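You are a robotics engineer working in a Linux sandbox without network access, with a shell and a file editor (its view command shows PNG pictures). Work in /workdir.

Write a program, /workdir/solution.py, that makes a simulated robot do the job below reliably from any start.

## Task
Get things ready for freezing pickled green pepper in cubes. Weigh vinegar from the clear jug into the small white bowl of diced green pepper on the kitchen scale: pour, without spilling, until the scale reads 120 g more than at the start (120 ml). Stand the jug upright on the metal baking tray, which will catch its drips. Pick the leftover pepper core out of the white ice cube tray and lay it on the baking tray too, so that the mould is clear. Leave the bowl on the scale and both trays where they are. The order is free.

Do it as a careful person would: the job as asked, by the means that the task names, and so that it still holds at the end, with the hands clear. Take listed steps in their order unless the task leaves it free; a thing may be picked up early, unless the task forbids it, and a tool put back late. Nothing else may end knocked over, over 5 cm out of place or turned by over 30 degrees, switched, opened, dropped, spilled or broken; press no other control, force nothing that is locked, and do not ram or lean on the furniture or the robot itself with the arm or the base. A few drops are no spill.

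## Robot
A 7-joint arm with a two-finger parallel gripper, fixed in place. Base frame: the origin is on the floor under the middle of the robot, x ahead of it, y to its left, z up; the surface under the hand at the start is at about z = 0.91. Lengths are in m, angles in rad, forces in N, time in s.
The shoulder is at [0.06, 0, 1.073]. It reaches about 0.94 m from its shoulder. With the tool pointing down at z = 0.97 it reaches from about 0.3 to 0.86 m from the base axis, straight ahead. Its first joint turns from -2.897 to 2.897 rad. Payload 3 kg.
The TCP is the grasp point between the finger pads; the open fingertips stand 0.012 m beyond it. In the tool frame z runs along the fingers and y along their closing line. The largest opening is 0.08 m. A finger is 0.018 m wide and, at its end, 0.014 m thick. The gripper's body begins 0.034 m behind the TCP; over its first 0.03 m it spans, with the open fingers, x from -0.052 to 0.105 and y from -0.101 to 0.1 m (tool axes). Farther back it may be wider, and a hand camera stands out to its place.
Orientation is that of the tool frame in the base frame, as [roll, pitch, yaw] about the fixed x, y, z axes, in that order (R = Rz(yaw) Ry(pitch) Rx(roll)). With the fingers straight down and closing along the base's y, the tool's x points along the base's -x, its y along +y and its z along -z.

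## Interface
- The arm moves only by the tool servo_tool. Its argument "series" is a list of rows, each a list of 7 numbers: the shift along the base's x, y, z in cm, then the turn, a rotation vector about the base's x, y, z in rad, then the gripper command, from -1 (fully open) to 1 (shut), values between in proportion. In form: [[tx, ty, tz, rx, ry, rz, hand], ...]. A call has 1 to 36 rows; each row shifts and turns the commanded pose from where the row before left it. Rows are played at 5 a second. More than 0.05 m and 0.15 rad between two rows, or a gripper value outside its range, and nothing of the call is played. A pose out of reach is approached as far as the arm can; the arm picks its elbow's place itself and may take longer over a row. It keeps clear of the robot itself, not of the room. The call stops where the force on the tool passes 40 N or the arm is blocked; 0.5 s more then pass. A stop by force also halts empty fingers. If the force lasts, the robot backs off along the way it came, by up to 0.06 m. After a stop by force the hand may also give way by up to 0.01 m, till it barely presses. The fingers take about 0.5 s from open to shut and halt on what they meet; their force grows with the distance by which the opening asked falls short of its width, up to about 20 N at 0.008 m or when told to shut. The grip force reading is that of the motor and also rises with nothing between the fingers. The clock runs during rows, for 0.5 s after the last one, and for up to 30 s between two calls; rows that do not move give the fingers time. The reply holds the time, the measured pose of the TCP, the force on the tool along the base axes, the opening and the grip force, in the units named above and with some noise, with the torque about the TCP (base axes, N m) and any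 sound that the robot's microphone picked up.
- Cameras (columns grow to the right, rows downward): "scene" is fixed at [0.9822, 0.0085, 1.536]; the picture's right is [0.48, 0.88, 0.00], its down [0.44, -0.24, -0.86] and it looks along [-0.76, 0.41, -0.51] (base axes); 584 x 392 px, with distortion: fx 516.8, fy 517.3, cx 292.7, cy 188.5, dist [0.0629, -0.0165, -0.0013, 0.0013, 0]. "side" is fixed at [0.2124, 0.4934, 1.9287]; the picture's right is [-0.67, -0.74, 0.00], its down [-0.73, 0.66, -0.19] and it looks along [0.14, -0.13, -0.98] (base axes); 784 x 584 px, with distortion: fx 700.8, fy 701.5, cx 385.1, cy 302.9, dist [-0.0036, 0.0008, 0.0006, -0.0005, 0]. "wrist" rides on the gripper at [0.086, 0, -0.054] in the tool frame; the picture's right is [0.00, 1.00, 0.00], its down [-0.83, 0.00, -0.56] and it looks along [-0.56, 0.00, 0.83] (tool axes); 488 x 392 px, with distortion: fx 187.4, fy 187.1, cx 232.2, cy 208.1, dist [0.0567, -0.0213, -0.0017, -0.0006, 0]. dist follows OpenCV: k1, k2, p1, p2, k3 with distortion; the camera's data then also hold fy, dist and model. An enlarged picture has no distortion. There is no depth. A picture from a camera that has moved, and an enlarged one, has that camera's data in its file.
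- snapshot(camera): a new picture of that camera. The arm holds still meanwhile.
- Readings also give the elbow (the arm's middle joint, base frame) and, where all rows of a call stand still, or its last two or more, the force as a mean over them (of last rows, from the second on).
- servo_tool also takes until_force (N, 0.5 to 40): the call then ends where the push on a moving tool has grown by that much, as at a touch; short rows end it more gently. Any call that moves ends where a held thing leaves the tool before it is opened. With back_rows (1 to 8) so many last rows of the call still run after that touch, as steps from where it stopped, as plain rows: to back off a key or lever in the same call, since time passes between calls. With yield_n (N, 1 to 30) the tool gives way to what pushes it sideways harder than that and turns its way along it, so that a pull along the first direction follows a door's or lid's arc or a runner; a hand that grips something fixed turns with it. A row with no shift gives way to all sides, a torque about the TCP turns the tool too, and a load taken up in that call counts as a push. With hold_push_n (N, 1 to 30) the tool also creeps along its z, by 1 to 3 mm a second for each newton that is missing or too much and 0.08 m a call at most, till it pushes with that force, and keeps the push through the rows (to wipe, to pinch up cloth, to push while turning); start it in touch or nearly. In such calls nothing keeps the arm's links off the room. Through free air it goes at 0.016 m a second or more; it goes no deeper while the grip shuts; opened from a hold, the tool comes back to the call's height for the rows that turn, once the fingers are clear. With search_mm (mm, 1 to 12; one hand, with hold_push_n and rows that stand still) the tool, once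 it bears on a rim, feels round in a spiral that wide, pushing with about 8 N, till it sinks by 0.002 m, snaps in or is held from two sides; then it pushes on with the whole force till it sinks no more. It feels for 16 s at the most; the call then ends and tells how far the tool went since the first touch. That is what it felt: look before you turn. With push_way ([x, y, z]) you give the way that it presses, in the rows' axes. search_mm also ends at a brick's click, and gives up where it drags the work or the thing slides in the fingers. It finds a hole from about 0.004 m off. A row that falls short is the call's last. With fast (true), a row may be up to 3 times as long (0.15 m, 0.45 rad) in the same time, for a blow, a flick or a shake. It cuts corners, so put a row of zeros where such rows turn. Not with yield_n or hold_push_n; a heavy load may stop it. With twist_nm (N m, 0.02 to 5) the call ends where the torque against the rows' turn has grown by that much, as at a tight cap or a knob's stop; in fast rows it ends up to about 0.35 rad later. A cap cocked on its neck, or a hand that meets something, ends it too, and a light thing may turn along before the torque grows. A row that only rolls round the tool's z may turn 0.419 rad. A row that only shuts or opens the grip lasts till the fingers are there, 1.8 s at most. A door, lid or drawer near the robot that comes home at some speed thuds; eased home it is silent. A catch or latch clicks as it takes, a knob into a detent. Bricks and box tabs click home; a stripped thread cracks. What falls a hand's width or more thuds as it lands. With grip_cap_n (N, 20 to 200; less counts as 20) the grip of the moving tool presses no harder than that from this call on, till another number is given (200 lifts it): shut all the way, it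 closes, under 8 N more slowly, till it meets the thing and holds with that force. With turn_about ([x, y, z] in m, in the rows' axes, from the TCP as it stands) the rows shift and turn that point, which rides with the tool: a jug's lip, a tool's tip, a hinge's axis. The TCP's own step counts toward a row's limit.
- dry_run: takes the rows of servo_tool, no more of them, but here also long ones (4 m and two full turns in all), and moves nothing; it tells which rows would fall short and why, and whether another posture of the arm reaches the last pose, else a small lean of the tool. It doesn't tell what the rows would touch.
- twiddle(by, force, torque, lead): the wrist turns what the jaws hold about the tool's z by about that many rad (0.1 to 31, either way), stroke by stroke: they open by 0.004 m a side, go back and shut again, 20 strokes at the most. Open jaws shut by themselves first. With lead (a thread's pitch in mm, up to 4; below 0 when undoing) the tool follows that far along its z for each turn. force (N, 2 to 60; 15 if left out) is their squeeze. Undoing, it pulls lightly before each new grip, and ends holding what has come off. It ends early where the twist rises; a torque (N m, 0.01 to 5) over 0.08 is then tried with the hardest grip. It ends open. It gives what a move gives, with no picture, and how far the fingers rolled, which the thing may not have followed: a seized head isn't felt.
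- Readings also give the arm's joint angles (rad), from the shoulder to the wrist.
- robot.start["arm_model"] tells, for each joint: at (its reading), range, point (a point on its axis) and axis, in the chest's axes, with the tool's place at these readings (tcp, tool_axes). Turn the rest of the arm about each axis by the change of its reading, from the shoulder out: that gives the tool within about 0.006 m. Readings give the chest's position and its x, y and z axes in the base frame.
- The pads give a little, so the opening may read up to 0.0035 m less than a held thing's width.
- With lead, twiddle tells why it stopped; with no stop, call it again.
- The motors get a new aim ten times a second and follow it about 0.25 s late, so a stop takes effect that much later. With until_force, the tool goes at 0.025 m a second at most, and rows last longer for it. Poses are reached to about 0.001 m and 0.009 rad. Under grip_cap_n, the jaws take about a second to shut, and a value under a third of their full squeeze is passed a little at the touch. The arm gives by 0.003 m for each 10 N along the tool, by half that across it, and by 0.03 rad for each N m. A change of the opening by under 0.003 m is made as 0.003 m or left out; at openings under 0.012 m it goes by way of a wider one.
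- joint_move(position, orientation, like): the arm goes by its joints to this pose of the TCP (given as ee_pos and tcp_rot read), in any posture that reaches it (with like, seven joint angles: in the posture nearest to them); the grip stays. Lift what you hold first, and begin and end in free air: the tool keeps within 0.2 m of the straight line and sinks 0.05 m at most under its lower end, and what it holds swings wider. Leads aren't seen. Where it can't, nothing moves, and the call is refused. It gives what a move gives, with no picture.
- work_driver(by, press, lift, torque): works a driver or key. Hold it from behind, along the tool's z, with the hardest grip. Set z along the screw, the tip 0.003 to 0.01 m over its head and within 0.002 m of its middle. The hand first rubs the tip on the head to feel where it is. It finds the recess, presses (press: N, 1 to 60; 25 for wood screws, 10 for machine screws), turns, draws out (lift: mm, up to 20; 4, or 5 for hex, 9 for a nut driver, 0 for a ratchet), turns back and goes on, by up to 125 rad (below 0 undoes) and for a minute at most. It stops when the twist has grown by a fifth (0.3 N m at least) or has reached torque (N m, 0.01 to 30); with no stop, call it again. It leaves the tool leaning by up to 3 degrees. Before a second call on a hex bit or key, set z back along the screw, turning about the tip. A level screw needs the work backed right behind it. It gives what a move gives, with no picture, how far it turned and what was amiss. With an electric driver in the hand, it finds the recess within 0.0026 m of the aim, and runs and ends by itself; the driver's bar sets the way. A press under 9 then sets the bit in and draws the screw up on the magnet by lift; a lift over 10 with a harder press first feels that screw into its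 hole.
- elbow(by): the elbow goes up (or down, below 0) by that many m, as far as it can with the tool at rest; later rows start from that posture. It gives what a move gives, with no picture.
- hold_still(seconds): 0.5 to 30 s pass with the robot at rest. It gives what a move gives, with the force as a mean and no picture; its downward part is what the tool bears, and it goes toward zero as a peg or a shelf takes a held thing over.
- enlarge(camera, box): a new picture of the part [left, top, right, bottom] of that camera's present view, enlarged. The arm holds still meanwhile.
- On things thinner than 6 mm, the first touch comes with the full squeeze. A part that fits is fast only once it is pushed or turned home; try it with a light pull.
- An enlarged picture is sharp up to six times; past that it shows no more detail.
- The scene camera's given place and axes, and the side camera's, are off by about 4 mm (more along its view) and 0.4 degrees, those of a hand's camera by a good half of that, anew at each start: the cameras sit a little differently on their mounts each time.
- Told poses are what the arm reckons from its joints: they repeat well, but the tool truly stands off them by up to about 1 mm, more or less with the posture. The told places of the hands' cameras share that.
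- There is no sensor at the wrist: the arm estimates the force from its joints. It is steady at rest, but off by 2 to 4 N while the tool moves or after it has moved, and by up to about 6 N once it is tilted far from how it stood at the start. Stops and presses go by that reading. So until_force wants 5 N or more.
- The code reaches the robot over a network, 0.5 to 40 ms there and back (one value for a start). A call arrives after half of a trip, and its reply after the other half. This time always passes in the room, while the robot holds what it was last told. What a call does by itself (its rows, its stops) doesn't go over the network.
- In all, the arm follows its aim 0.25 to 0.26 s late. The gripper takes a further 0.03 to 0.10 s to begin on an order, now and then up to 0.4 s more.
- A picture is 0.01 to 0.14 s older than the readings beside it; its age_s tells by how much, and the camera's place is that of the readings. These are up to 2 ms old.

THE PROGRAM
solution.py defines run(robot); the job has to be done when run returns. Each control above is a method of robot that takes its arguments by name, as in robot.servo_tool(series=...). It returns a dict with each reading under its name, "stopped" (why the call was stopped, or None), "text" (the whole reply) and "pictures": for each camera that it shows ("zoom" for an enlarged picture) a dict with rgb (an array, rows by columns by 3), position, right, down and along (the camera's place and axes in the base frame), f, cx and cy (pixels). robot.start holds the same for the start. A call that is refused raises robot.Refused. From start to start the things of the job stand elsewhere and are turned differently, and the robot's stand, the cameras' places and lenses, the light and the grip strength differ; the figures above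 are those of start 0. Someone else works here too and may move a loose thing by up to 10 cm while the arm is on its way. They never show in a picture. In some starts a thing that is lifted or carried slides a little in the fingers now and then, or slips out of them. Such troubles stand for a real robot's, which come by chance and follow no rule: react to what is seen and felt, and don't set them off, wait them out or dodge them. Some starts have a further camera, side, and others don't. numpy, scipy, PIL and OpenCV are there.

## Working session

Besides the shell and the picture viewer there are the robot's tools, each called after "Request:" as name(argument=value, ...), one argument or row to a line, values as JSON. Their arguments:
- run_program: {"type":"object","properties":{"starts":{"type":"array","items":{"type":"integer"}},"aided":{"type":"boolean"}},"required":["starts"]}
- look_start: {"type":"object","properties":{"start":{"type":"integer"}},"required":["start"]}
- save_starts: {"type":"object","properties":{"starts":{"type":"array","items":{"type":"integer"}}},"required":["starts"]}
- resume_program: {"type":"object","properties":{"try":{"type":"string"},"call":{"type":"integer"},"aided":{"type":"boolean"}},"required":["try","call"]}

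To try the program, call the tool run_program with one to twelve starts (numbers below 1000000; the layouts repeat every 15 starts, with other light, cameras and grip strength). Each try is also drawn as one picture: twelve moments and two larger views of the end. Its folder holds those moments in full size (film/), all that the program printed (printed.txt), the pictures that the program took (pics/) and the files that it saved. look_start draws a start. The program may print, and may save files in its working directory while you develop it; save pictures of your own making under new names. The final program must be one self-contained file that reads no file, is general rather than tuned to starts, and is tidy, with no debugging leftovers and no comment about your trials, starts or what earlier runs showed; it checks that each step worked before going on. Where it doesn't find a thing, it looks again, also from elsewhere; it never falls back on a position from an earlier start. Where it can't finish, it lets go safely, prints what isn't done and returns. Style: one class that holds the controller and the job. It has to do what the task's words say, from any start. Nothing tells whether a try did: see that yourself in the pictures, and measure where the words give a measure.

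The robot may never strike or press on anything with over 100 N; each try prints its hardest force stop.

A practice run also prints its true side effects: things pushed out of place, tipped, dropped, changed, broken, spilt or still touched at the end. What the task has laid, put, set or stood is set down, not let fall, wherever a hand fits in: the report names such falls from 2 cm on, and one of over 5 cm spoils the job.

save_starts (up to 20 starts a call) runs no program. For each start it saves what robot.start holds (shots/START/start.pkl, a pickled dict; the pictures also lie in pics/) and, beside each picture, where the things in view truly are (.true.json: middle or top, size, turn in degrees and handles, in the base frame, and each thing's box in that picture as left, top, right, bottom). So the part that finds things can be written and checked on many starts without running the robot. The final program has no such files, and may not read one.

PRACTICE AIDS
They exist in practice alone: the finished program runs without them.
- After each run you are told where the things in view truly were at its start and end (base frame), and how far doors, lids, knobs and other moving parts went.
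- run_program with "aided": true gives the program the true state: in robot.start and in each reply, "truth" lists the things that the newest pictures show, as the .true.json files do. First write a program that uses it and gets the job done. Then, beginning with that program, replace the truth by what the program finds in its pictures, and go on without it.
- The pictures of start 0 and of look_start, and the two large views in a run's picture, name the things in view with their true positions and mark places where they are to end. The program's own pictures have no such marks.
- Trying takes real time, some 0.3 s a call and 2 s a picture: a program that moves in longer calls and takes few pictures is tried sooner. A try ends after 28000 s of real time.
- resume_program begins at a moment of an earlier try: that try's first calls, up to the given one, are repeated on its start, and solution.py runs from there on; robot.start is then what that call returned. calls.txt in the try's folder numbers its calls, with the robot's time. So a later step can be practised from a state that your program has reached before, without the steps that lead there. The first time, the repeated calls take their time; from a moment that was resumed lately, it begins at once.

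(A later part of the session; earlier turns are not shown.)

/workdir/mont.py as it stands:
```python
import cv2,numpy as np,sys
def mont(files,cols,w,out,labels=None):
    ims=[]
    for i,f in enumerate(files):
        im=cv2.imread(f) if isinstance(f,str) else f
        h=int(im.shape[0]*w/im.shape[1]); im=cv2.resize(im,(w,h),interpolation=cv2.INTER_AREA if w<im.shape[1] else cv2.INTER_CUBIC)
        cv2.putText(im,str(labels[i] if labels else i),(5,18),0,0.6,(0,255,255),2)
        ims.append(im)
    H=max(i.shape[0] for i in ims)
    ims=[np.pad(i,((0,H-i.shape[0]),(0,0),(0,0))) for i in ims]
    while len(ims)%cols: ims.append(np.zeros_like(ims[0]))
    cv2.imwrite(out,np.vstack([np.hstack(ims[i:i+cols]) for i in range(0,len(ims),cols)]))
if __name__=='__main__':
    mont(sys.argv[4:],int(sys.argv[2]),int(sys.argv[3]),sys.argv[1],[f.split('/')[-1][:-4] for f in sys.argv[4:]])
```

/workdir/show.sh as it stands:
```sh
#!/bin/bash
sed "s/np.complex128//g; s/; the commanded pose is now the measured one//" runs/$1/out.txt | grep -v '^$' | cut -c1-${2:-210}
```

```bash
cd /workdir; ls runs/050_start107 runs/050_start107/pics | head -120 | tr '\n' ' '; echo; sed -n 40,100p runs/050_start107/calls.txt | tr '\n' ';'; echo; cat runs/050_start107/printed.txt
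```

```text
runs/050_start107: calls.txt film film.png pics printed.txt solution.py  runs/050_start107/pics: 000_scene.json 000_scene.png 000_side.json 000_side.png 000_wrist.json 000_wrist.png 004_zoom.json 004_zoom.png 005_zoom.json 005_zoom.png 006_zoom.json 006_zoom.png 007_scene.json 007_scene.png 008_wrist.json 008_wrist.png 009_zoom.json 009_zoom.png 012_zoom.json 012_zoom.png 013_zoom.json 013_zoom.png 018_zoom.json 018_zoom.png 037_zoom.json 037_zoom.png 038_zoom.json 038_zoom.png 040_zoom.json 040_zoom.png 042_zoom.json 042_zoom.png 045_zoom.json 045_zoom.png 047_zoom.json 047_zoom.png 048_scene.json 048_scene.png 049_wrist.json 049_wrist.png 050_side.json 050_side.png 053_zoom.json 053_zoom.png 057_wrist.json 057_wrist.png 069_zoom.json 069_zoom.png 071_zoom.json 071_zoom.png 072_zoom.json 072_zoom.png 075_zoom.json 075_zoom.png 076_zoom.json 076_zoom.png 080_zoom.json 080_zoom.png 091_zoom.json 091_zoom.png 093_zoom.json 093_zoom.png 096_zoom.json 096_zoom.png 100_zoom.json 100_zoom.png 102_zoom.json 102_zoom.png 104_zoom.json 104_zoom.png 108_zoom.json 108_zoom.png 111_zoom.json 111_zoom.png 113_zoom.json 113_zoom.png 114_scene.json 114_scene.png 115_wrist.json 115_wrist.png 116_side.json 116_side.png 120_zoom.json 120_zoom.png 124_wrist.json 124_wrist.png 137_zoom.json 137_zoom.png 139_zoom.json 139_zoom.png 143_zoom.json 143_zoom.png 145_scene.json 145_scene.png 146_wrist.json 146_wrist.png 149_scene.json 149_scene.png 150_wrist.json 150_wrist.png 152_scene.json 152_scene.png 153_wrist.json 153_wrist.png 156_zoom.json 156_zoom.png 159_zoom.json 159_zoom.png 163_scene.json 163_scene.png 164_wrist.json 
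40 48.4 s enlarge;41 48.8 s snapshot;42 48.8 s snapshot;43 48.8 s snapshot;44 50.5 s dry_run;45 52.5 s servo_tool;46 52.6 s enlarge;47 53.8 s servo_tool;48 54.6 s servo_tool;49 54.7 s snapshot;50 57.0 s servo_tool;51 59.1 s servo_tool;52 61.5 s servo_tool;53 64.2 s servo_tool;54 65.3 s servo_tool;55 66.9 s servo_tool;56 68.7 s servo_tool;57 73.2 s servo_tool;58 73.3 s enlarge;59 74.5 s servo_tool;60 74.6 s enlarge;61 74.7 s enlarge;62 75.7 s servo_tool;63 78.0 s servo_tool;64 78.1 s enlarge;65 78.6 s enlarge;66 82.5 s servo_tool;67 83.5 s servo_tool;68 83.5 s enlarge;69 85.2 s servo_tool;70 89.4 s servo_tool;71 90.5 s servo_tool;72 92.1 s servo_tool;73 93.4 s servo_tool;74 94.3 s servo_tool;75 97.4 s servo_tool;76 97.4 s enlarge;77 98.8 s servo_tool;78 98.8 s enlarge;79 100.5 s servo_tool;80 101.2 s servo_tool;81 101.2 s enlarge;82 104.6 s servo_tool;83 105.4 s servo_tool;84 105.4 s enlarge;85 106.9 s hold_still;86 106.9 s enlarge;87 108.0 s hold_still;88 108.0 s enlarge;89 111.0 s servo_tool;90 111.7 s servo_tool;91 111.7 s enlarge;92 113.3 s servo_tool;93 114.0 s servo_tool;94 114.1 s enlarge;95 116.4 s servo_tool;96 116.5 s enlarge;97 116.8 s snapshot;98 116.8 s snapshot;99 116.9 s snapshot;100 118.4 s dry_run;
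Not done: weighing the vinegar and standing the jug on the baking tray (the jug is not to be seen).
The scale reads 0 g more than at the start.
```

View /workdir/runs/050_start107/film.png

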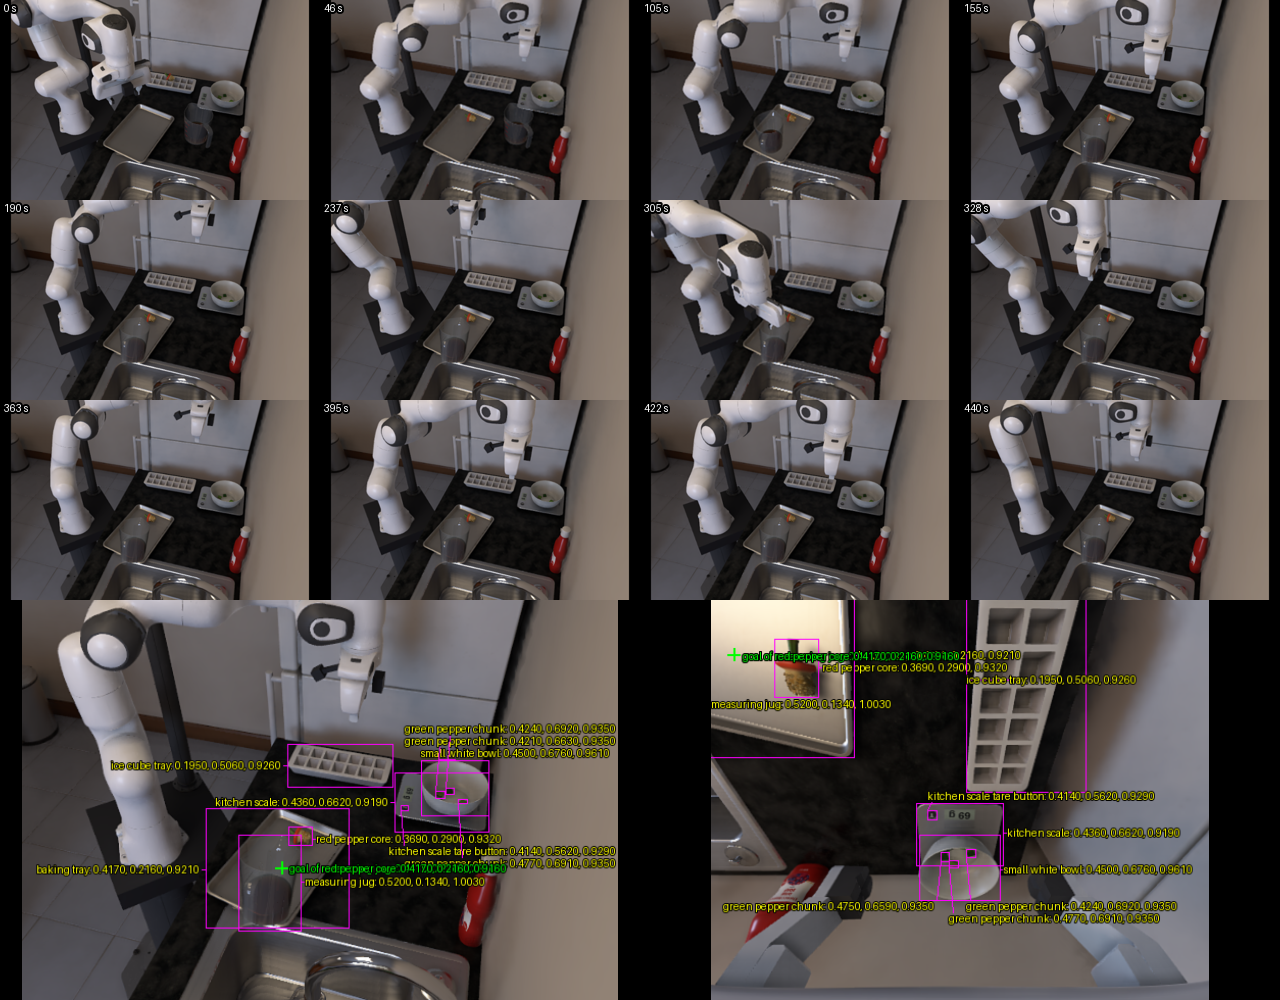

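View /workdir/runs/050_start108/film.png

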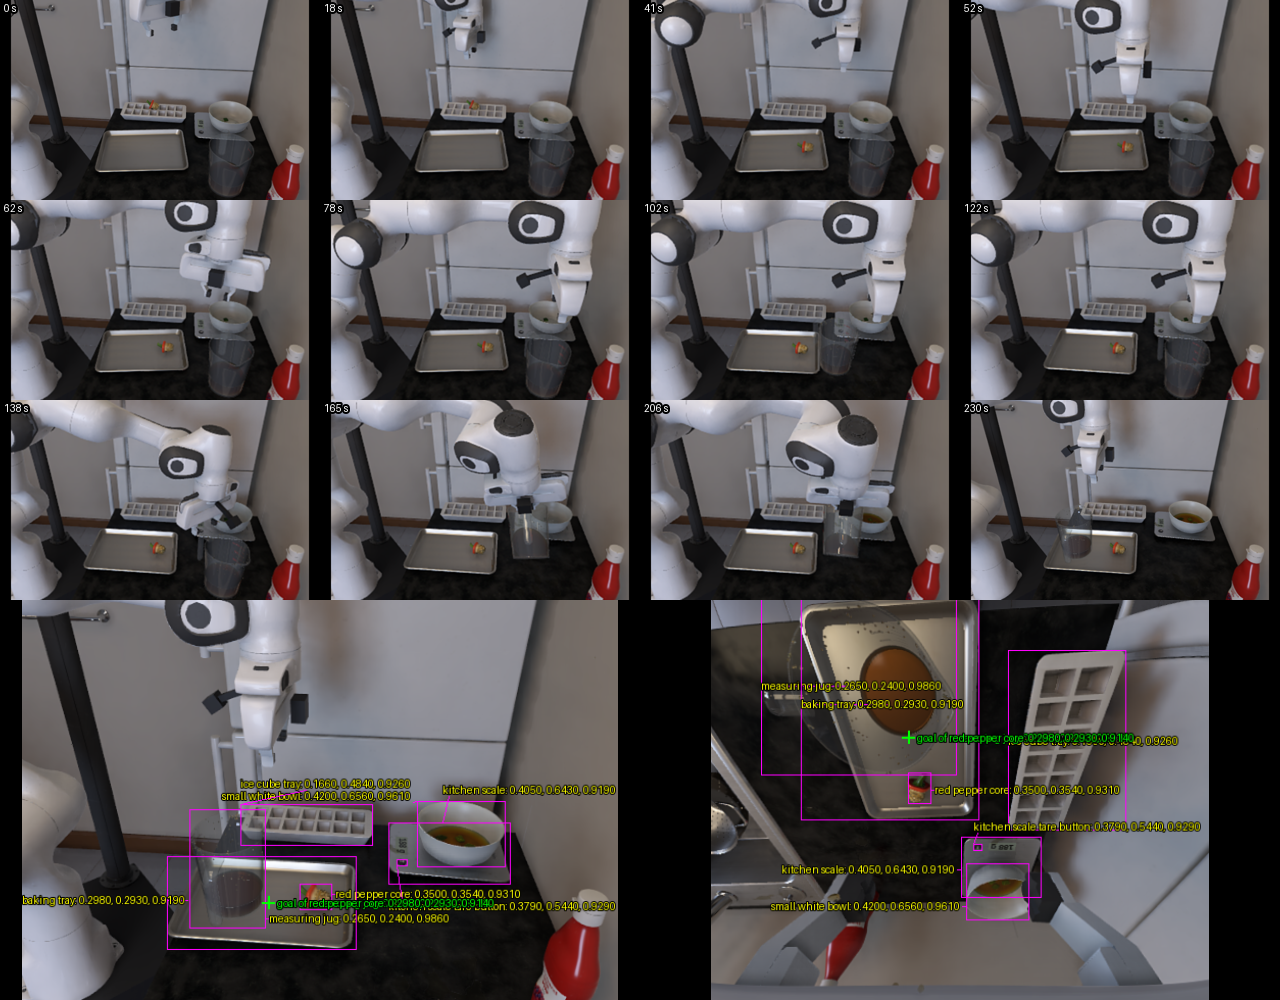

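```bash
cd /workdir && cat sol.py aid.py > solution.py; cd runs/050_start107/pics; python3 ../../../mont.py ../../../v/m.png 4 400 069_zoom.png 071_zoom.png 072_zoom.png 075_zoom.png 076_zoom.png 080_zoom.png 091_zoom.png 120_zoom.png 124_wrist.png 137_zoom.png 139_zoom.png 143_zoom.png; cd ..; sed -n 100,130p calls.txt | tr '\n' ';'; echo; sed -n 55,100p ../050_start108/calls.txt | tr '\n' ';'
```

```text
100 118.4 s dry_run;101 121.9 s servo_tool;102 122.7 s servo_tool;103 122.7 s enlarge;104 124.0 s servo_tool;105 124.8 s servo_tool;106 124.8 s snapshot;107 127.0 s servo_tool;108 130.4 s servo_tool;109 132.5 s servo_tool;110 133.3 s servo_tool;111 136.2 s servo_tool;112 137.3 s servo_tool;113 138.4 s servo_tool;114 140.2 s servo_tool;115 141.0 s servo_tool;116 143.7 s servo_tool;117 143.8 s enlarge;118 145.2 s servo_tool;119 145.3 s enlarge;120 147.7 s servo_tool;121 149.2 s servo_tool;122 149.2 s enlarge;123 151.7 s servo_tool;124 151.7 s snapshot;125 151.8 s snapshot;126 153.9 s servo_tool;127 154.7 s servo_tool;128 154.7 s snapshot;129 154.7 s snapshot;130 158.1 s servo_tool;
55 58.2 s dry_run;56 58.2 s dry_run;57 61.5 s servo_tool;58 62.2 s servo_tool;59 62.2 s enlarge;60 63.4 s servo_tool;61 64.2 s servo_tool;62 66.2 s servo_tool;63 67.3 s servo_tool;64 68.5 s servo_tool;65 70.4 s servo_tool;66 71.7 s servo_tool;67 72.9 s servo_tool;68 73.8 s servo_tool;69 74.9 s servo_tool;70 77.4 s servo_tool;71 78.2 s servo_tool;72 78.2 s enlarge;73 78.5 s dry_run;74 82.0 s servo_tool;75 82.8 s servo_tool;76 83.5 s servo_tool;77 83.5 s enlarge;78 84.7 s servo_tool;79 85.5 s servo_tool;80 85.6 s snapshot;81 87.9 s servo_tool;82 90.2 s servo_tool;83 92.3 s servo_tool;84 94.9 s servo_tool;85 96.1 s servo_tool;86 97.2 s servo_tool;87 98.1 s servo_tool;88 101.7 s servo_tool;89 101.7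 s enlarge;90 102.1 s dry_run;91 102.1 s dry_run;92 104.8 s servo_tool;93 104.8 s enlarge;94 106.0 s servo_tool;95 106.9 s servo_tool;96 109.0 s servo_tool;97 110.1 s servo_tool;98 111.6 s servo_tool;99 114.3 s servo_tool;100 115.8 s servo_tool;
```

View /workdir/v/m.png

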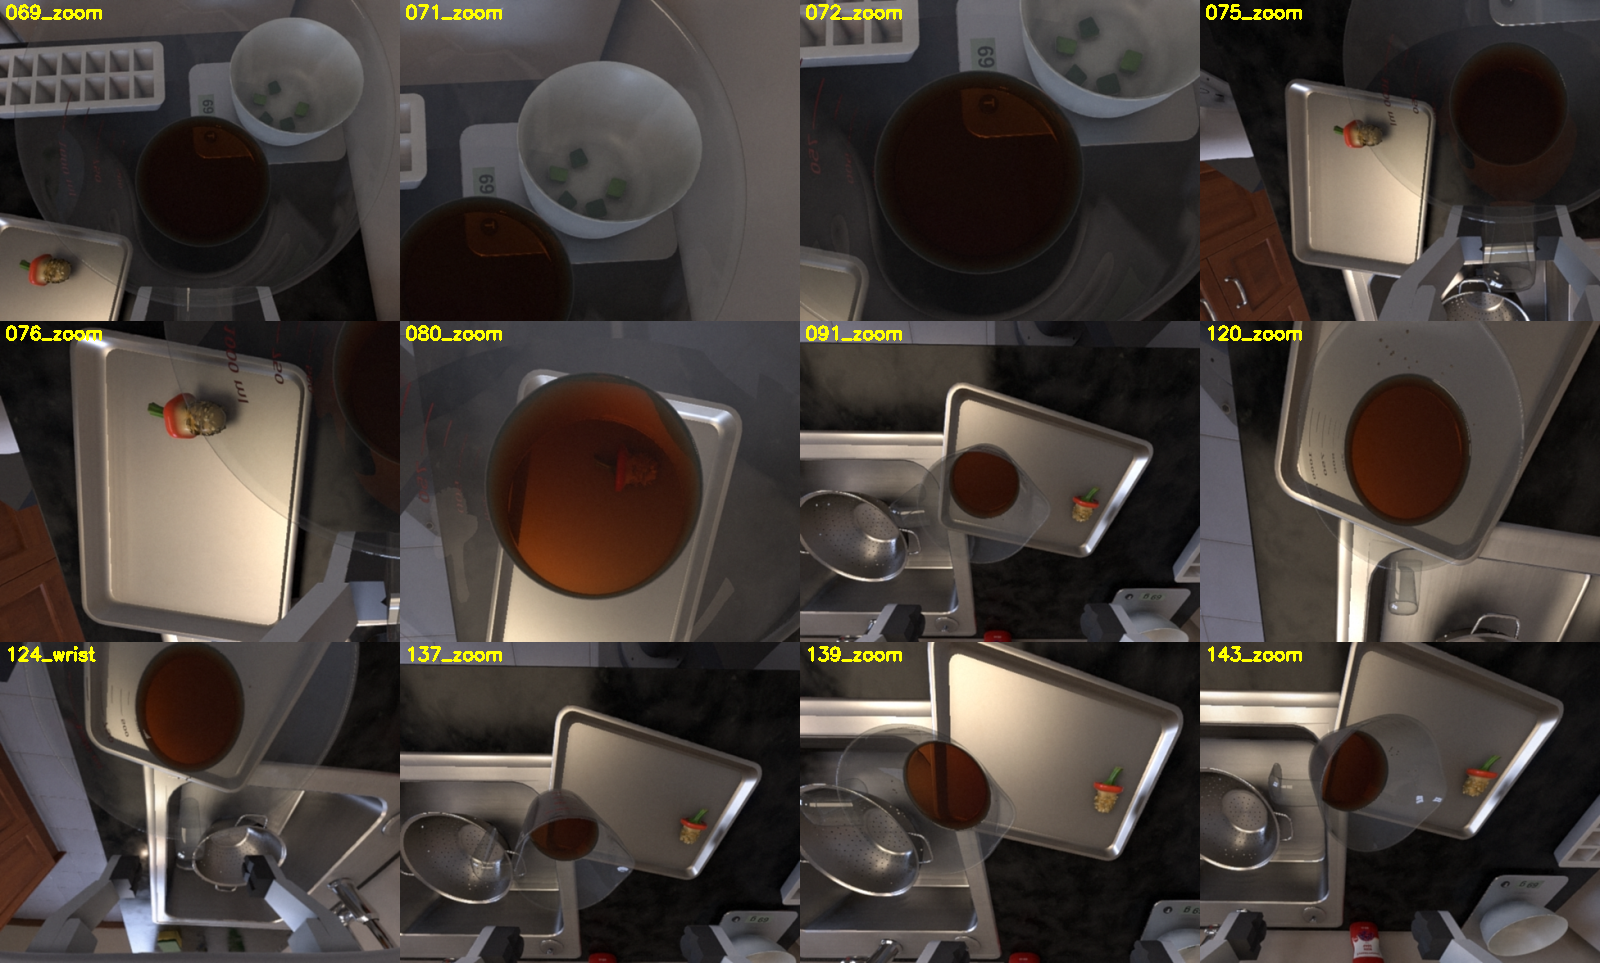

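Request:
run_program(
  starts=[107,108],
  aided=true,
)

```text
start 107: the program ran to its end; ended at 647 s after 616 calls; force stops 1, the hardest at 42 N; side effects: jug tipped; spilled 134 ml or g; tray was pushed out of place; something was spilt; picture: runs/051_start107/film.png
truly, at the start (base frame, m): measuring jug middle [0.57, 0.424, 0.982], turned -5.0 degrees; small white bowl middle [0.45, 0.676, 0.961], turned 135.0 degrees; tray top [0.414, 0.218, 0.916], turned -59.0 degrees; red pepper core middle [0.176, 0.513, 0.958], turned -140.0 degrees; baking tray middle [0.414, 0.218, 0.921], turned -59.0 degrees; tap spout middle [0.905, 0.156, 1.182], turned to 0.0 degrees (shut 0.0, open 60.0); dish soap flip lid middle [0.76, 0.477, 1.129], turned to -0.0 degrees (shut 0.0, open 150.0)
truly, at the end (base frame, m): measuring jug middle [0.469, 0.361, 0.961], turned -120.0 degrees; small white bowl middle [0.45, 0.676, 0.961], turned 135.0 degrees; tray top [0.461, 0.159, 0.916], turned -55.0 degrees; red pepper core middle [0.404, 0.245, 0.932], turned -154.0 degrees; baking tray middle [0.461, 0.159, 0.921], turned -55.0 degrees; ice cube tray middle [0.195, 0.506, 0.926], turned -135.0 degrees; kitchen scale tare button middle [0.414, 0.562, 0.929], slid to -0.0 (shut 0.0, open 0.002)
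truly, parts that move: tap spout turns from 0 (shut) to 60 (open) degrees: 0 at the start, 0 to 0 on the way, 0 at the end; dish soap flip lid turns from 0 (shut) to 150 (open) degrees: -0 at the start, -0 to -0 on the way, -0 at the end; kitchen scale tare button slides from 0 (shut) to 2 (open) mm: -0 at the start, -0 to -0 on the way, -0 at the end
[66 75s] TROUBLE RuntimeError('the jug is sliding out of the fingers') check_hold ['weigh_vinegar', 'pour', 'f', 'come_to_bowl', 'check_hold']
[130 158s] TROUBLE RuntimeError('the jug does not hang as it should') lift_jug ['weigh_vinegar', 'f', 'lift_jug']
[185 230s] TROUBLE RuntimeError('the jug does not hang as it should') lift_jug ['weigh_vinegar', 'f', 'lift_jug']
  ELBOW servo_tool 221 [-0.166, -0.59, 0.635, 2.52, 0.367, 1.141, 1.323] [0.4006, 0.2007, 1.0762]
  ELBOW elbow 222 [0.159, -0.503, 0.344, 2.531, 0.183, 1.094, 1.477] [0.4008, 0.2005, 1.0765]
  ELBOW servo_tool 231 [-0.127, 0.504, 0.709, 1.573, 0.838, 1.517, 1.187] [0.5353, 0.4252, 1.1427]
  ELBOW elbow 232 [0.012, 0.459, 0.52, 1.564, 0.918, 1.569, 1.15] [0.5356, 0.4247, 1.1424]
[235 298s] TROUBLE RuntimeError('the jug does not hang as it should') lift_jug ['weigh_vinegar', 'f', 'lift_jug']
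  MOVED tray 244 [0.416, 0.216, 0.916] [0.461, 0.16, 0.916]
  MOVED baking tray 244 [0.415, 0.216, 0.921] [0.461, 0.16, 0.921]
[307 381s] TROUBLE RuntimeError('the jug is not to be seen') locate ['weigh_vinegar', 'f', 'straighten_jug', 'locate']
  ELBOW servo_tool 348 [0.422, -0.625, 0.571, 2.257, 0.323, 1.435, 0.065] [0.2185, 0.3678, 1.1897]
  ELBOW elbow 349 [0.791, -0.531, 0.298, 2.264, 0.148, 1.391, 0.229] [0.2185, 0.3681, 1.1899]
[359 424s] TROUBLE RuntimeError('the jug has moved') come_to_jug ['weigh_vinegar', 'f', 'straighten_jug', 'f', 'turn_jug', 'come_to_jug']
[426 476s] TROUBLE RuntimeError('the jug is not to be seen') locate ['weigh_vinegar', 'f', 'straighten_jug', 'locate']
[494 538s] TROUBLE RuntimeError('the jug is not to be seen') locate ['weigh_vinegar', 'f', 'straighten_jug', 'locate']
[561 598s] TROUBLE RuntimeError('the jug is not to be seen') locate ['weigh_vinegar', 'f', 'straighten_jug', 'locate']
  ELBOW servo_tool 592 [0.208, -0.532, 0.689, 1.855, 0.33, 1.705, 0.073] [0.2205, 0.397, 1.2996]
  ELBOW elbow 593 [0.574, -0.426, 0.457, 1.866, 0.18, 1.66, 0.215] [0.2204, 0.3971, 1.2998]
[615 646s] TROUBLE RuntimeError('the jug has moved') come_to_jug ['weigh_vinegar', 'f', 'straighten_jug', 'f', 'turn_jug', 'come_to_jug']
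Not done: weighing the vinegar and standing the jug on the baking tray (the jug has moved).
The scale reads 0 g more than at the start.

start 108: the program ran to its end; ended at 162 s after 179 calls; force stops 0; side effects: none; picture: runs/051_start108/film.png
truly, at the start (base frame, m): measuring jug middle [0.575, 0.439, 0.982], turned 137.0 degrees; small white bowl middle [0.421, 0.654, 0.961], turned 135.0 degrees; tray top [0.315, 0.318, 0.914], turned 53.0 degrees; red pepper core middle [0.147, 0.491, 0.958], turned -140.0 degrees; baking tray middle [0.315, 0.318, 0.919], turned 53.0 degrees; kitchen scale tare button middle [0.385, 0.54, 0.929], slid to -0.0 (shut 0.0, open 0.002); ice cube tray middle [0.166, 0.484, 0.926], turned -135.0 degrees
truly, at the end (base frame, m): measuring jug middle [0.295, 0.255, 0.986], turned -48.0 degrees; small white bowl middle [0.421, 0.654, 0.961], turned 135.0 degrees; tray top [0.315, 0.318, 0.914], turned 53.0 degrees; red pepper core middle [0.366, 0.383, 0.931], turned -140.0 degrees; baking tray middle [0.315, 0.318, 0.919], turned 53.0 degrees; ice cube tray middle [0.166, 0.484, 0.926], turned -135.0 degrees; kitchen scale tare button middle [0.385, 0.54, 0.929], slid to -0.0 (shut 0.0, open 0.002); green pepper chunk middle [0.411, 0.62, 0.935], turned -90.0 degrees; green pepper chunk middle [0.41, 0.646, 0.935], turned -41.0 degrees; kitchen scale middle [0.407, 0.64, 0.919], turned -45.0 degrees; dish soap flip lid middle [0.732, 0.456, 1.129], turned to -0.0 degrees (shut 0.0, open 150.0)
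truly, parts that move: kitchen scale tare button slides from 0 (shut) to 2 (open) mm: -0 at the start, -0 to -0 on the way, -0 at the end; dish soap flip lid turns from 0 (shut) to 150 (open) degrees: -0 at the start, -0 to -0 on the way, -0 at the end; freezer door turns from 0 (shut) to 112 (open) degrees: 0 at the start, 0 to 0 on the way, 0 at the end
The scale reads 120 g more than at the start.
```

```bash
cd /workdir && ./show.sh 051_start107 200 | sed -n '/grip_jug/,/\[244 /p' | grep -v 'match scale\|settle\|:69' | head -120
```

```text
[40 45s] grip_jug p [0.3587, 0.5906, 1.1902] w 0.08 g 0.1 F [-0.6, 1.6, -0.7]
[43 48s]  match jug 0.12 [(0.64, 6, 1), (0.64, 6, 1), (0.21, 149, -154)]
[46 48s]  bottle (0.075-0.36j)
[49 52s]  match jug 0.012 [(0.66, 8, 1)]
[52 53s]  share 1.0 true local (-69.5-2.2j)
[54 58s] lift_jug p [0.6258, 0.4216, 1.0366] w 0.0221 g 18.6 F [-2.4, 2.2, -1.1]
[61 72s]  hold True exp 67.0 got [69.9, -1.3, 1.2, -2.0] true [27.9, -7.7, 1.0, -0.0] slide -0.2 3.8 w 0.0221
[62 73s] come_to_bowl p [0.5307, 0.4174, 1.1414] w 0.0221 g 22.7 F [0.1, 1.0, -4.5]
[63 73s]  match bowl 0.12 [(0.6, 7, 0), (0.13, 32, 0), (0.09, 60, 0)]
[64 73s]  hold True exp 69.9 got [71.1, 0.6, 1.2, -1.6] true [28.1, -7.6, 0.1, 0.3] slide -1.4 4.5 w 0.0221
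[66 75s]  hold True exp 71.1 got [63.9, -15.9, -20.5, -9.7] true [27.6, -8.7, 0.8, -0.3] slide 25.9 4.6 w 0.0221
[66 75s] TROUBLE RuntimeError('the jug is sliding out of the fingers') check_hold ['weigh_vinegar', 'pour', 'f', 'come_to_bowl', 'check_hold']
[66 75s] let_go p [0.5301, 0.4175, 1.1496] w 0.0221 g 23.0 F [-0.6, 1.9, -4.0]
[66 75s] stand_jug p [0.5301, 0.4175, 1.1496] w 0.0221 g 23.0 F [-0.6, 1.9, -4.0]
[69 78s]  match tray 0.12 [(0.63, 2, 1), (0.57, 5, -1), (0.2, 31, -1)]
[70 78s]  core ((16+1j), 8) ([0.37, 0.292, 0.932], -141.0, 2) True
[73 84s]  hold True exp 63.9 got [66.0, -16.3, -48.3, -9.2] true [28.1, -8.2, 0.6, 0.1] slide 48.4 4.4 w 0.0221
[79 94s] straighten_jug p [0.5178, 0.0858, 1.1902] w 0.0601 g 0.1 F [-0.1, 1.8, -0.9]
[81 97s]  match jug 0.12 [(0.34, 4, 2), (0.34, 4, 2), (0.26, 100, 33)]
[83 99s]  match jug 0.12 [(0.28, 6, 1), (0.22, 77, 171), (0.21, 76, 173)]
[86 101s]  match jug 0.12 [(0.36, 5, -1), (0.36, 5, -1), (0.26, 65, -154)]
[93 108s] grip_jug p [0.3596, 0.5891, 1.19] w 0.08 g 0.0 F [-1.2, 1.4, -1.2]
[96 113s]  match jug 0.12 [(0.39, 150, -81), (0.39, 150, -83), (0.39, 5, 2)]
[99 116s]  match jug 0.12 [(0.22, 109, 23), (0.22, 112, 37), (0.2, 82, 173)]
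[102 119s]  match jug 0.12 [(0.29, 9, -56), (0.27, 13, 167), (0.27, 53, -155)]
[105 119s]  bottle (0.069-0.362j)
[109 125s]  match jug 0.012 [(0.38, 8, 0)]
[112 128s]  share 1.0 true local (-69.1+0.1j)
[117 138s] lift_jug p [0.5124, 0.0957, 1.0453] w 0.0221 g 18.5 F [-0.3, 2.1, -1.1]
[124 154s]  hold False exp 67.0 got [67.0, -5.0, -4.0, 0.0] true [8.8, -10.3, -0.1, -0.2] slide 6.2 6.3 w 0.0221
[126 155s]  hold False exp 71.0 got [71.0, -5.0, -4.0, 0.0] true [9.0, -10.8, -0.4, -0.6] slide 6.2 6.8 w 0.0221
[128 157s]  hold False exp 74.0 got [74.0, -5.0, -4.0, 0.0] true [8.7, -10.7, -0.2, 0.0] slide 6.2 6.6 w 0.0221
[130 158s]  hold False exp 77.0 got [77.0, -5.0, -4.0, 0.0] true [8.4, -11.6, -0.7, -0.5] slide 6.2 7.5 w 0.0221
[130 158s] TROUBLE RuntimeError('the jug does not hang as it should') lift_jug ['weigh_vinegar', 'f', 'lift_jug']
[130 158s] let_go p [0.5353, 0.4254, 1.1417] w 0.0221 g 18.3 F [-1.3, 1.8, -3.4]
[130 158s] stand_jug p [0.5353, 0.4254, 1.1417] w 0.0221 g 18.3 F [-1.3, 1.8, -3.4]
[132 160s]  match tray 0.12 [(0.42, 6, 0), (0.42, 6, 0), (0.2, 9, 7)]
[133 160s]  match tray 0.12 [(0.71, 9, 0), (0.71, 9, 0), (0.71, 9, 0)]
[134 160s]  core ((15+2j), 12) ([0.371, 0.29, 0.932], -141.0, 2) True
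[137 166s]  hold False exp 80.0 got [80.0, -5.0, -4.0, 0.0] true [8.8, -10.3, -0.9, -0.5] slide 6.2 6.9 w 0.0221
[143 178s] straighten_jug p [0.5241, 0.0786, 1.1902] w 0.0601 g 0.1 F [-0.7, 1.9, 0.7]
[145 180s]  match jug 0.12 [(0.46, 7, 2), (0.46, 7, 2), (0.19, 84, -14)]
[151 186s] grip_jug p [0.3587, 0.5881, 1.1901] w 0.08 g 0.0 F [-1.1, 0.6, -0.8]
[153 189s]  match jug 0.12 [(0.4, 4, 1), (0.4, 4, 1), (0.23, 151, 174)]
[155 190s]  match jug 0.12 [(0.32, 6, 161), (0.27, 6, 175), (0.24, 50, 30)]
[158 193s]  match jug 0.12 [(0.37, 5, -2), (0.37, 5, -3), (0.22, 108, -68)]
[161 193s]  bottle (0.068-0.362j)
[164 198s]  match jug 0.012 [(0.49, 7, -1)]
[167 200s]  share 1.0 true local (-74.1-0.5j)
[172 210s] lift_jug p [0.4534, 0.1759, 1.045] w 0.0221 g 18.2 F [-0.6, 0.4, -0.4]
[179 226s]  hold False exp 67.0 got [67.0, -5.0, -4.0, 0.0] true [5.9, -11.1, -0.5, -0.7] slide 6.2 7.1 w 0.0221
[181 227s]  hold False exp 71.0 got [71.0, -5.0, -4.0, 0.0] true [5.9, -11.2, -0.5, -0.5] slide 6.2 7.1 w 0.0221
[183 228s]  hold False exp 74.0 got [74.0, -5.0, -4.0, 0.0] true [6.0, -11.0, -0.8, -0.2] slide 6.2 7.2 w 0.0221
[185 230s]  hold False exp 77.0 got [77.0, -5.0, -4.0, 0.0] true [5.9, -11.5, -0.1, -0.4] slide 6.2 6.9 w 0.0221
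[185 230s] TROUBLE RuntimeError('the jug does not hang as it should') lift_jug ['weigh_vinegar', 'f', 'lift_jug']
[185 230s] let_go p [0.5346, 0.4248, 1.1413] w 0.0221 g 18.5 F [-0.5, 0.6, -4.5]
[185 230s] stand_jug p [0.5346, 0.4248, 1.1413] w 0.0221 g 18.5 F [-0.5, 0.6, -4.5]
[187 232s]  match tray 0.12 [(0.41, 6, 0), (0.41, 6, 0), (0.16, 22, -10)]
[188 232s]  match tray 0.12 [(0.69, 9, 0), (0.69, 9, 0), (0.29, 14, 0)]
[189 232s]  core ((16+4j), 8) ([0.362, 0.308, 0.932], -155.0, 2) True
[192 237s]  hold False exp 80.0 got [80.0, -5.0, -4.0, 0.0] true [6.1, -10.6, -0.8, -0.1] slide 6.2 7.0 w 0.0221
[198 249s] straighten_jug p [0.5239, 0.0761, 1.19] w 0.0601 g 0.1 F [-1.2, 1.1, 0.8]
[200 252s]  match jug 0.12 [(0.43, 8, 1), (0.43, 8, 1), (0.22, 80, 140)]
[206 258s] grip_jug p [0.3584, 0.5888, 1.1899] w 0.08 g 0.1 F [-1.5, 1.2, -0.4]
[208 260s]  match jug 0.12 [(0.4, 5, 2), (0.4, 5, 2), (0.23, 36, 176)]
[211 260s]  bottle (0.068-0.362j)
[215 266s]  match jug 0.012 [(0.5, 8, 0)]
[218 268s]  share 1.0 true local (-75.2+1.3j)
[220 273s] lift_jug p [0.4236, 0.1562, 1.0412] w 0.0218 g 18.5 F [-1.6, 2.7, 0.4]
  ELBOW servo_tool 221 [-0.166, -0.59, 0.635, 2.52, 0.367, 1.141, 1.323] [0.4006, 0.2007, 1.0762]
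  ELBOW elbow 222 [0.159, -0.503, 0.344, 2.531, 0.183, 1.094, 1.477] [0.4008, 0.2005, 1.0765]
[228 290s]  hold True exp 67.0 got [49.0, 2.5, 6.9, 1.4] true [51.0, -1.9, 6.5, 0.2] slide -7.0 -4.1 w 0.0218
[230 292s]  hold True exp 61.0 got [50.5, 3.6, 8.0, 0.6] true [51.8, -0.2, 6.8, -0.7] slide -8.6 -5.3 w 0.0218
  ELBOW servo_tool 231 [-0.127, 0.504, 0.709, 1.573, 0.838, 1.517, 1.187] [0.5353, 0.4252, 1.1427]
  ELBOW elbow 232 [0.012, 0.459, 0.52, 1.564, 0.918, 1.569, 1.15] [0.5356, 0.4247, 1.1424]
[233 295s]  hold True exp 62.5 got [53.5, 6.2, 11.4, -0.3] true [53.1, -0.6, 6.9, -0.5] slide -12.8 -5.2 w 0.0218
[235 298s]  hold True exp 65.5 got [62.1, 8.1, 11.7, 0.1] true [65.2, 2.5, 7.3, -0.5] slide -14.3 -7.3 w 0.0218
[235 298s] TROUBLE RuntimeError('the jug does not hang as it should') lift_jug ['weigh_vinegar', 'f', 'lift_jug']
[235 298s] let_go p [0.5354, 0.4247, 1.1418] w 0.0218 g 19.0 F [-1.7, 0.7, -1.4]
[235 298s] stand_jug p [0.5354, 0.4247, 1.1418] w 0.0218 g 19.0 F [-1.7, 0.7, -1.4]
[237 302s]  match tray 0.12 [(0.49, 8, 0), (0.49, 4, 0), (0.23, 35, 0)]
[238 302s]  match tray 0.12 [(0.68, 9, 0), (0.68, 9, 0), (0.28, 15, 1)]
[239 302s]  core ((11-2j), -11) ([0.362, 0.308, 0.932], -155.0, 2) True
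[242 308s]  hold False exp 71.0 got [71.0, 8.1, 11.7, 0.1] true [91.8, 4.1, 6.6, -0.4] slide -14.3 -7.7 w 0.0218
  MOVED tray 244 [0.416, 0.216, 0.916] [0.461, 0.16, 0.916]
  MOVED baking tray 244 [0.415, 0.216, 0.921] [0.461, 0.16, 0.921]
  !! 244 313.1 stopped in row 14: the force on the tool passed its limit at 42 N (the readings  [] [0.4745, 0.1362, 1.0675] [0.0, 4.2, 1.1] [-0.045, -0.18, 0.183, 2.269, 0.447, 1.365, 0.798]
[245 326s] release_here p [0.5356, 0.4245, 1.1409] w 0.0218 g 18.7 F [-0.2, 0.8, -2.5]
  !! 246 330.4 stopped in row 21: the force on the tool changed by as much as was asked; the co [] [0.5355, 0.4257, 1.0676] [0.2, 1.1, -1.6] [0.25, 0.333, 0.401, 1.7, 0.394, 1.208, 1.307]
[250 335s] straighten_jug p [0.5355, 0.4248, 1.1907] w 0.0458 g 0.0 F [-0.5, 1.8, 0.3]
[252 338s]  match jug 0.12 [(0.24, 73, 36), (0.24, 73, 36), (0.23, 211, -13)]
[255 340s]  match jug 0.12 [(0.21, 175, 23), (0.19, 165, -118), (0.19, 174, -143)]
[257 342s]  match jug 0.12 [(0.24, 76, 63), (0.2, 187, -76), (0.2, 76, 57)]
[260 343s]  match jug 0.45 [(0.23, 212, 25), (0.19, 159, -98), (0.19, 159, -98)]
[263 346s]  match jug 0.45 [(0.24, 190, -59), (0.24, 190, -70), (0.24, 150, -97)]
[266 348s]  match jug 0.45 [(0.25, 179, -107), (0.25, 181, -123), (0.22, 219, 140)]
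[269 351s]  match jug 0.45 [(0.37, 206, -60), (0.33, 206, -20), (0.32, 226, -4)]
[271 354s]  match jug 0.12 [(0.22, 289, -14), (0.21, 112, -53), (0.21, 112, -53)]
[273 356s]  match jug 0.12 [(0.24, 308, -55), (0.2, 323, 161), (0.2, 284, -20)]
[275 357s]  match jug 0.12 [(0.24, 264, 168), (0.23, 231, -17), (0.22, 266, 168)]
[278 359s]  match jug 0.45 [(0.34, 211, -102), (0.32, 207, -114), (0.28, 213, 30)]
[280 361s]  match jug 0.12 [(0.23, 295, -13), (0.23, 295, -13), (0.2, 305, -13)]
[282 362s]  match jug 0.12 [(0.21, 130, -47), (0.21, 306, -162), (0.21, 126, -40)]
[284 364s]  match jug 0.12 [(0.22, 248, -11), (0.19, 263, -14), (0.19, 240, -18)]
[287 366s]  match jug 0.12 [(0.32, 195, -138), (0.26, 194, -155), (0.22, 296, -14)]
[289 368s]  match jug 0.12 [(0.2, 133, -114), (0.19, 130, -48), (0.19, 114, -58)]
[292 370s]  match jug 0.12 [(0.26, 159, -119), (0.23, 158, -71), (0.21, 233, -17)]
[295 372s]  match jug 0.12 [(0.22, 66, -36), (0.21, 272, -57), (0.15, 57, -110)]
[297 374s]  match jug 0.12 [(0.22, 291, -14), (0.21, 288, -16), (0.21, 304, -57)]
[300 376s]  match jug 0.12 [(0.19, 217, -50), (0.18, 220, -62), (0.16, 190, -22)]
[302 378s]  match jug 0.12 [(0.19, 287, -52), (0.18, 291, -60), (0.17, 118, 112)]
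[305 380s]  match jug 0.12 [(0.26, 301, -60), (0.26, 301, -60), (0.21, 288, -15)]
[307 381s]  match jug 0.12 [(0.21, 235, -6), (0.21, 147, -104), (0.21, 259, -12)]
[307 381s] TROUBLE RuntimeError('the jug is not to be seen') locate ['weigh_vinegar', 'f', 'straighten_jug', 'locate']
[307 381s] let_go p [0.4234, 0.4894, 1.1904] w 0.0798 g 0.2 F [-0.1, 3.6, -1.2]
[308 382s] straighten_jug p [0.4232, 0.4901, 1.1901] w 0.0798 g 0.0 F [0.4, 3.5, -1.5]
[310 384s]  match jug 0.12 [(0.25, 245, 25), (0.24, 82, 41), (0.24, 82, 41)]
[312 386s]  match jug 0.12 [(0.2, 49, 51), (0.2, 49, 51), (0.19, 166, -119)]
[314 387s]  match jug 0.12 [(0.25, 233, 174), (0.23, 75, 62), (0.21, 76, -53)]
[318 390s]  match jug 0.45 [(0.2, 232, -122), (0.19, 104, 113), (0.19, 104, 113)]
```

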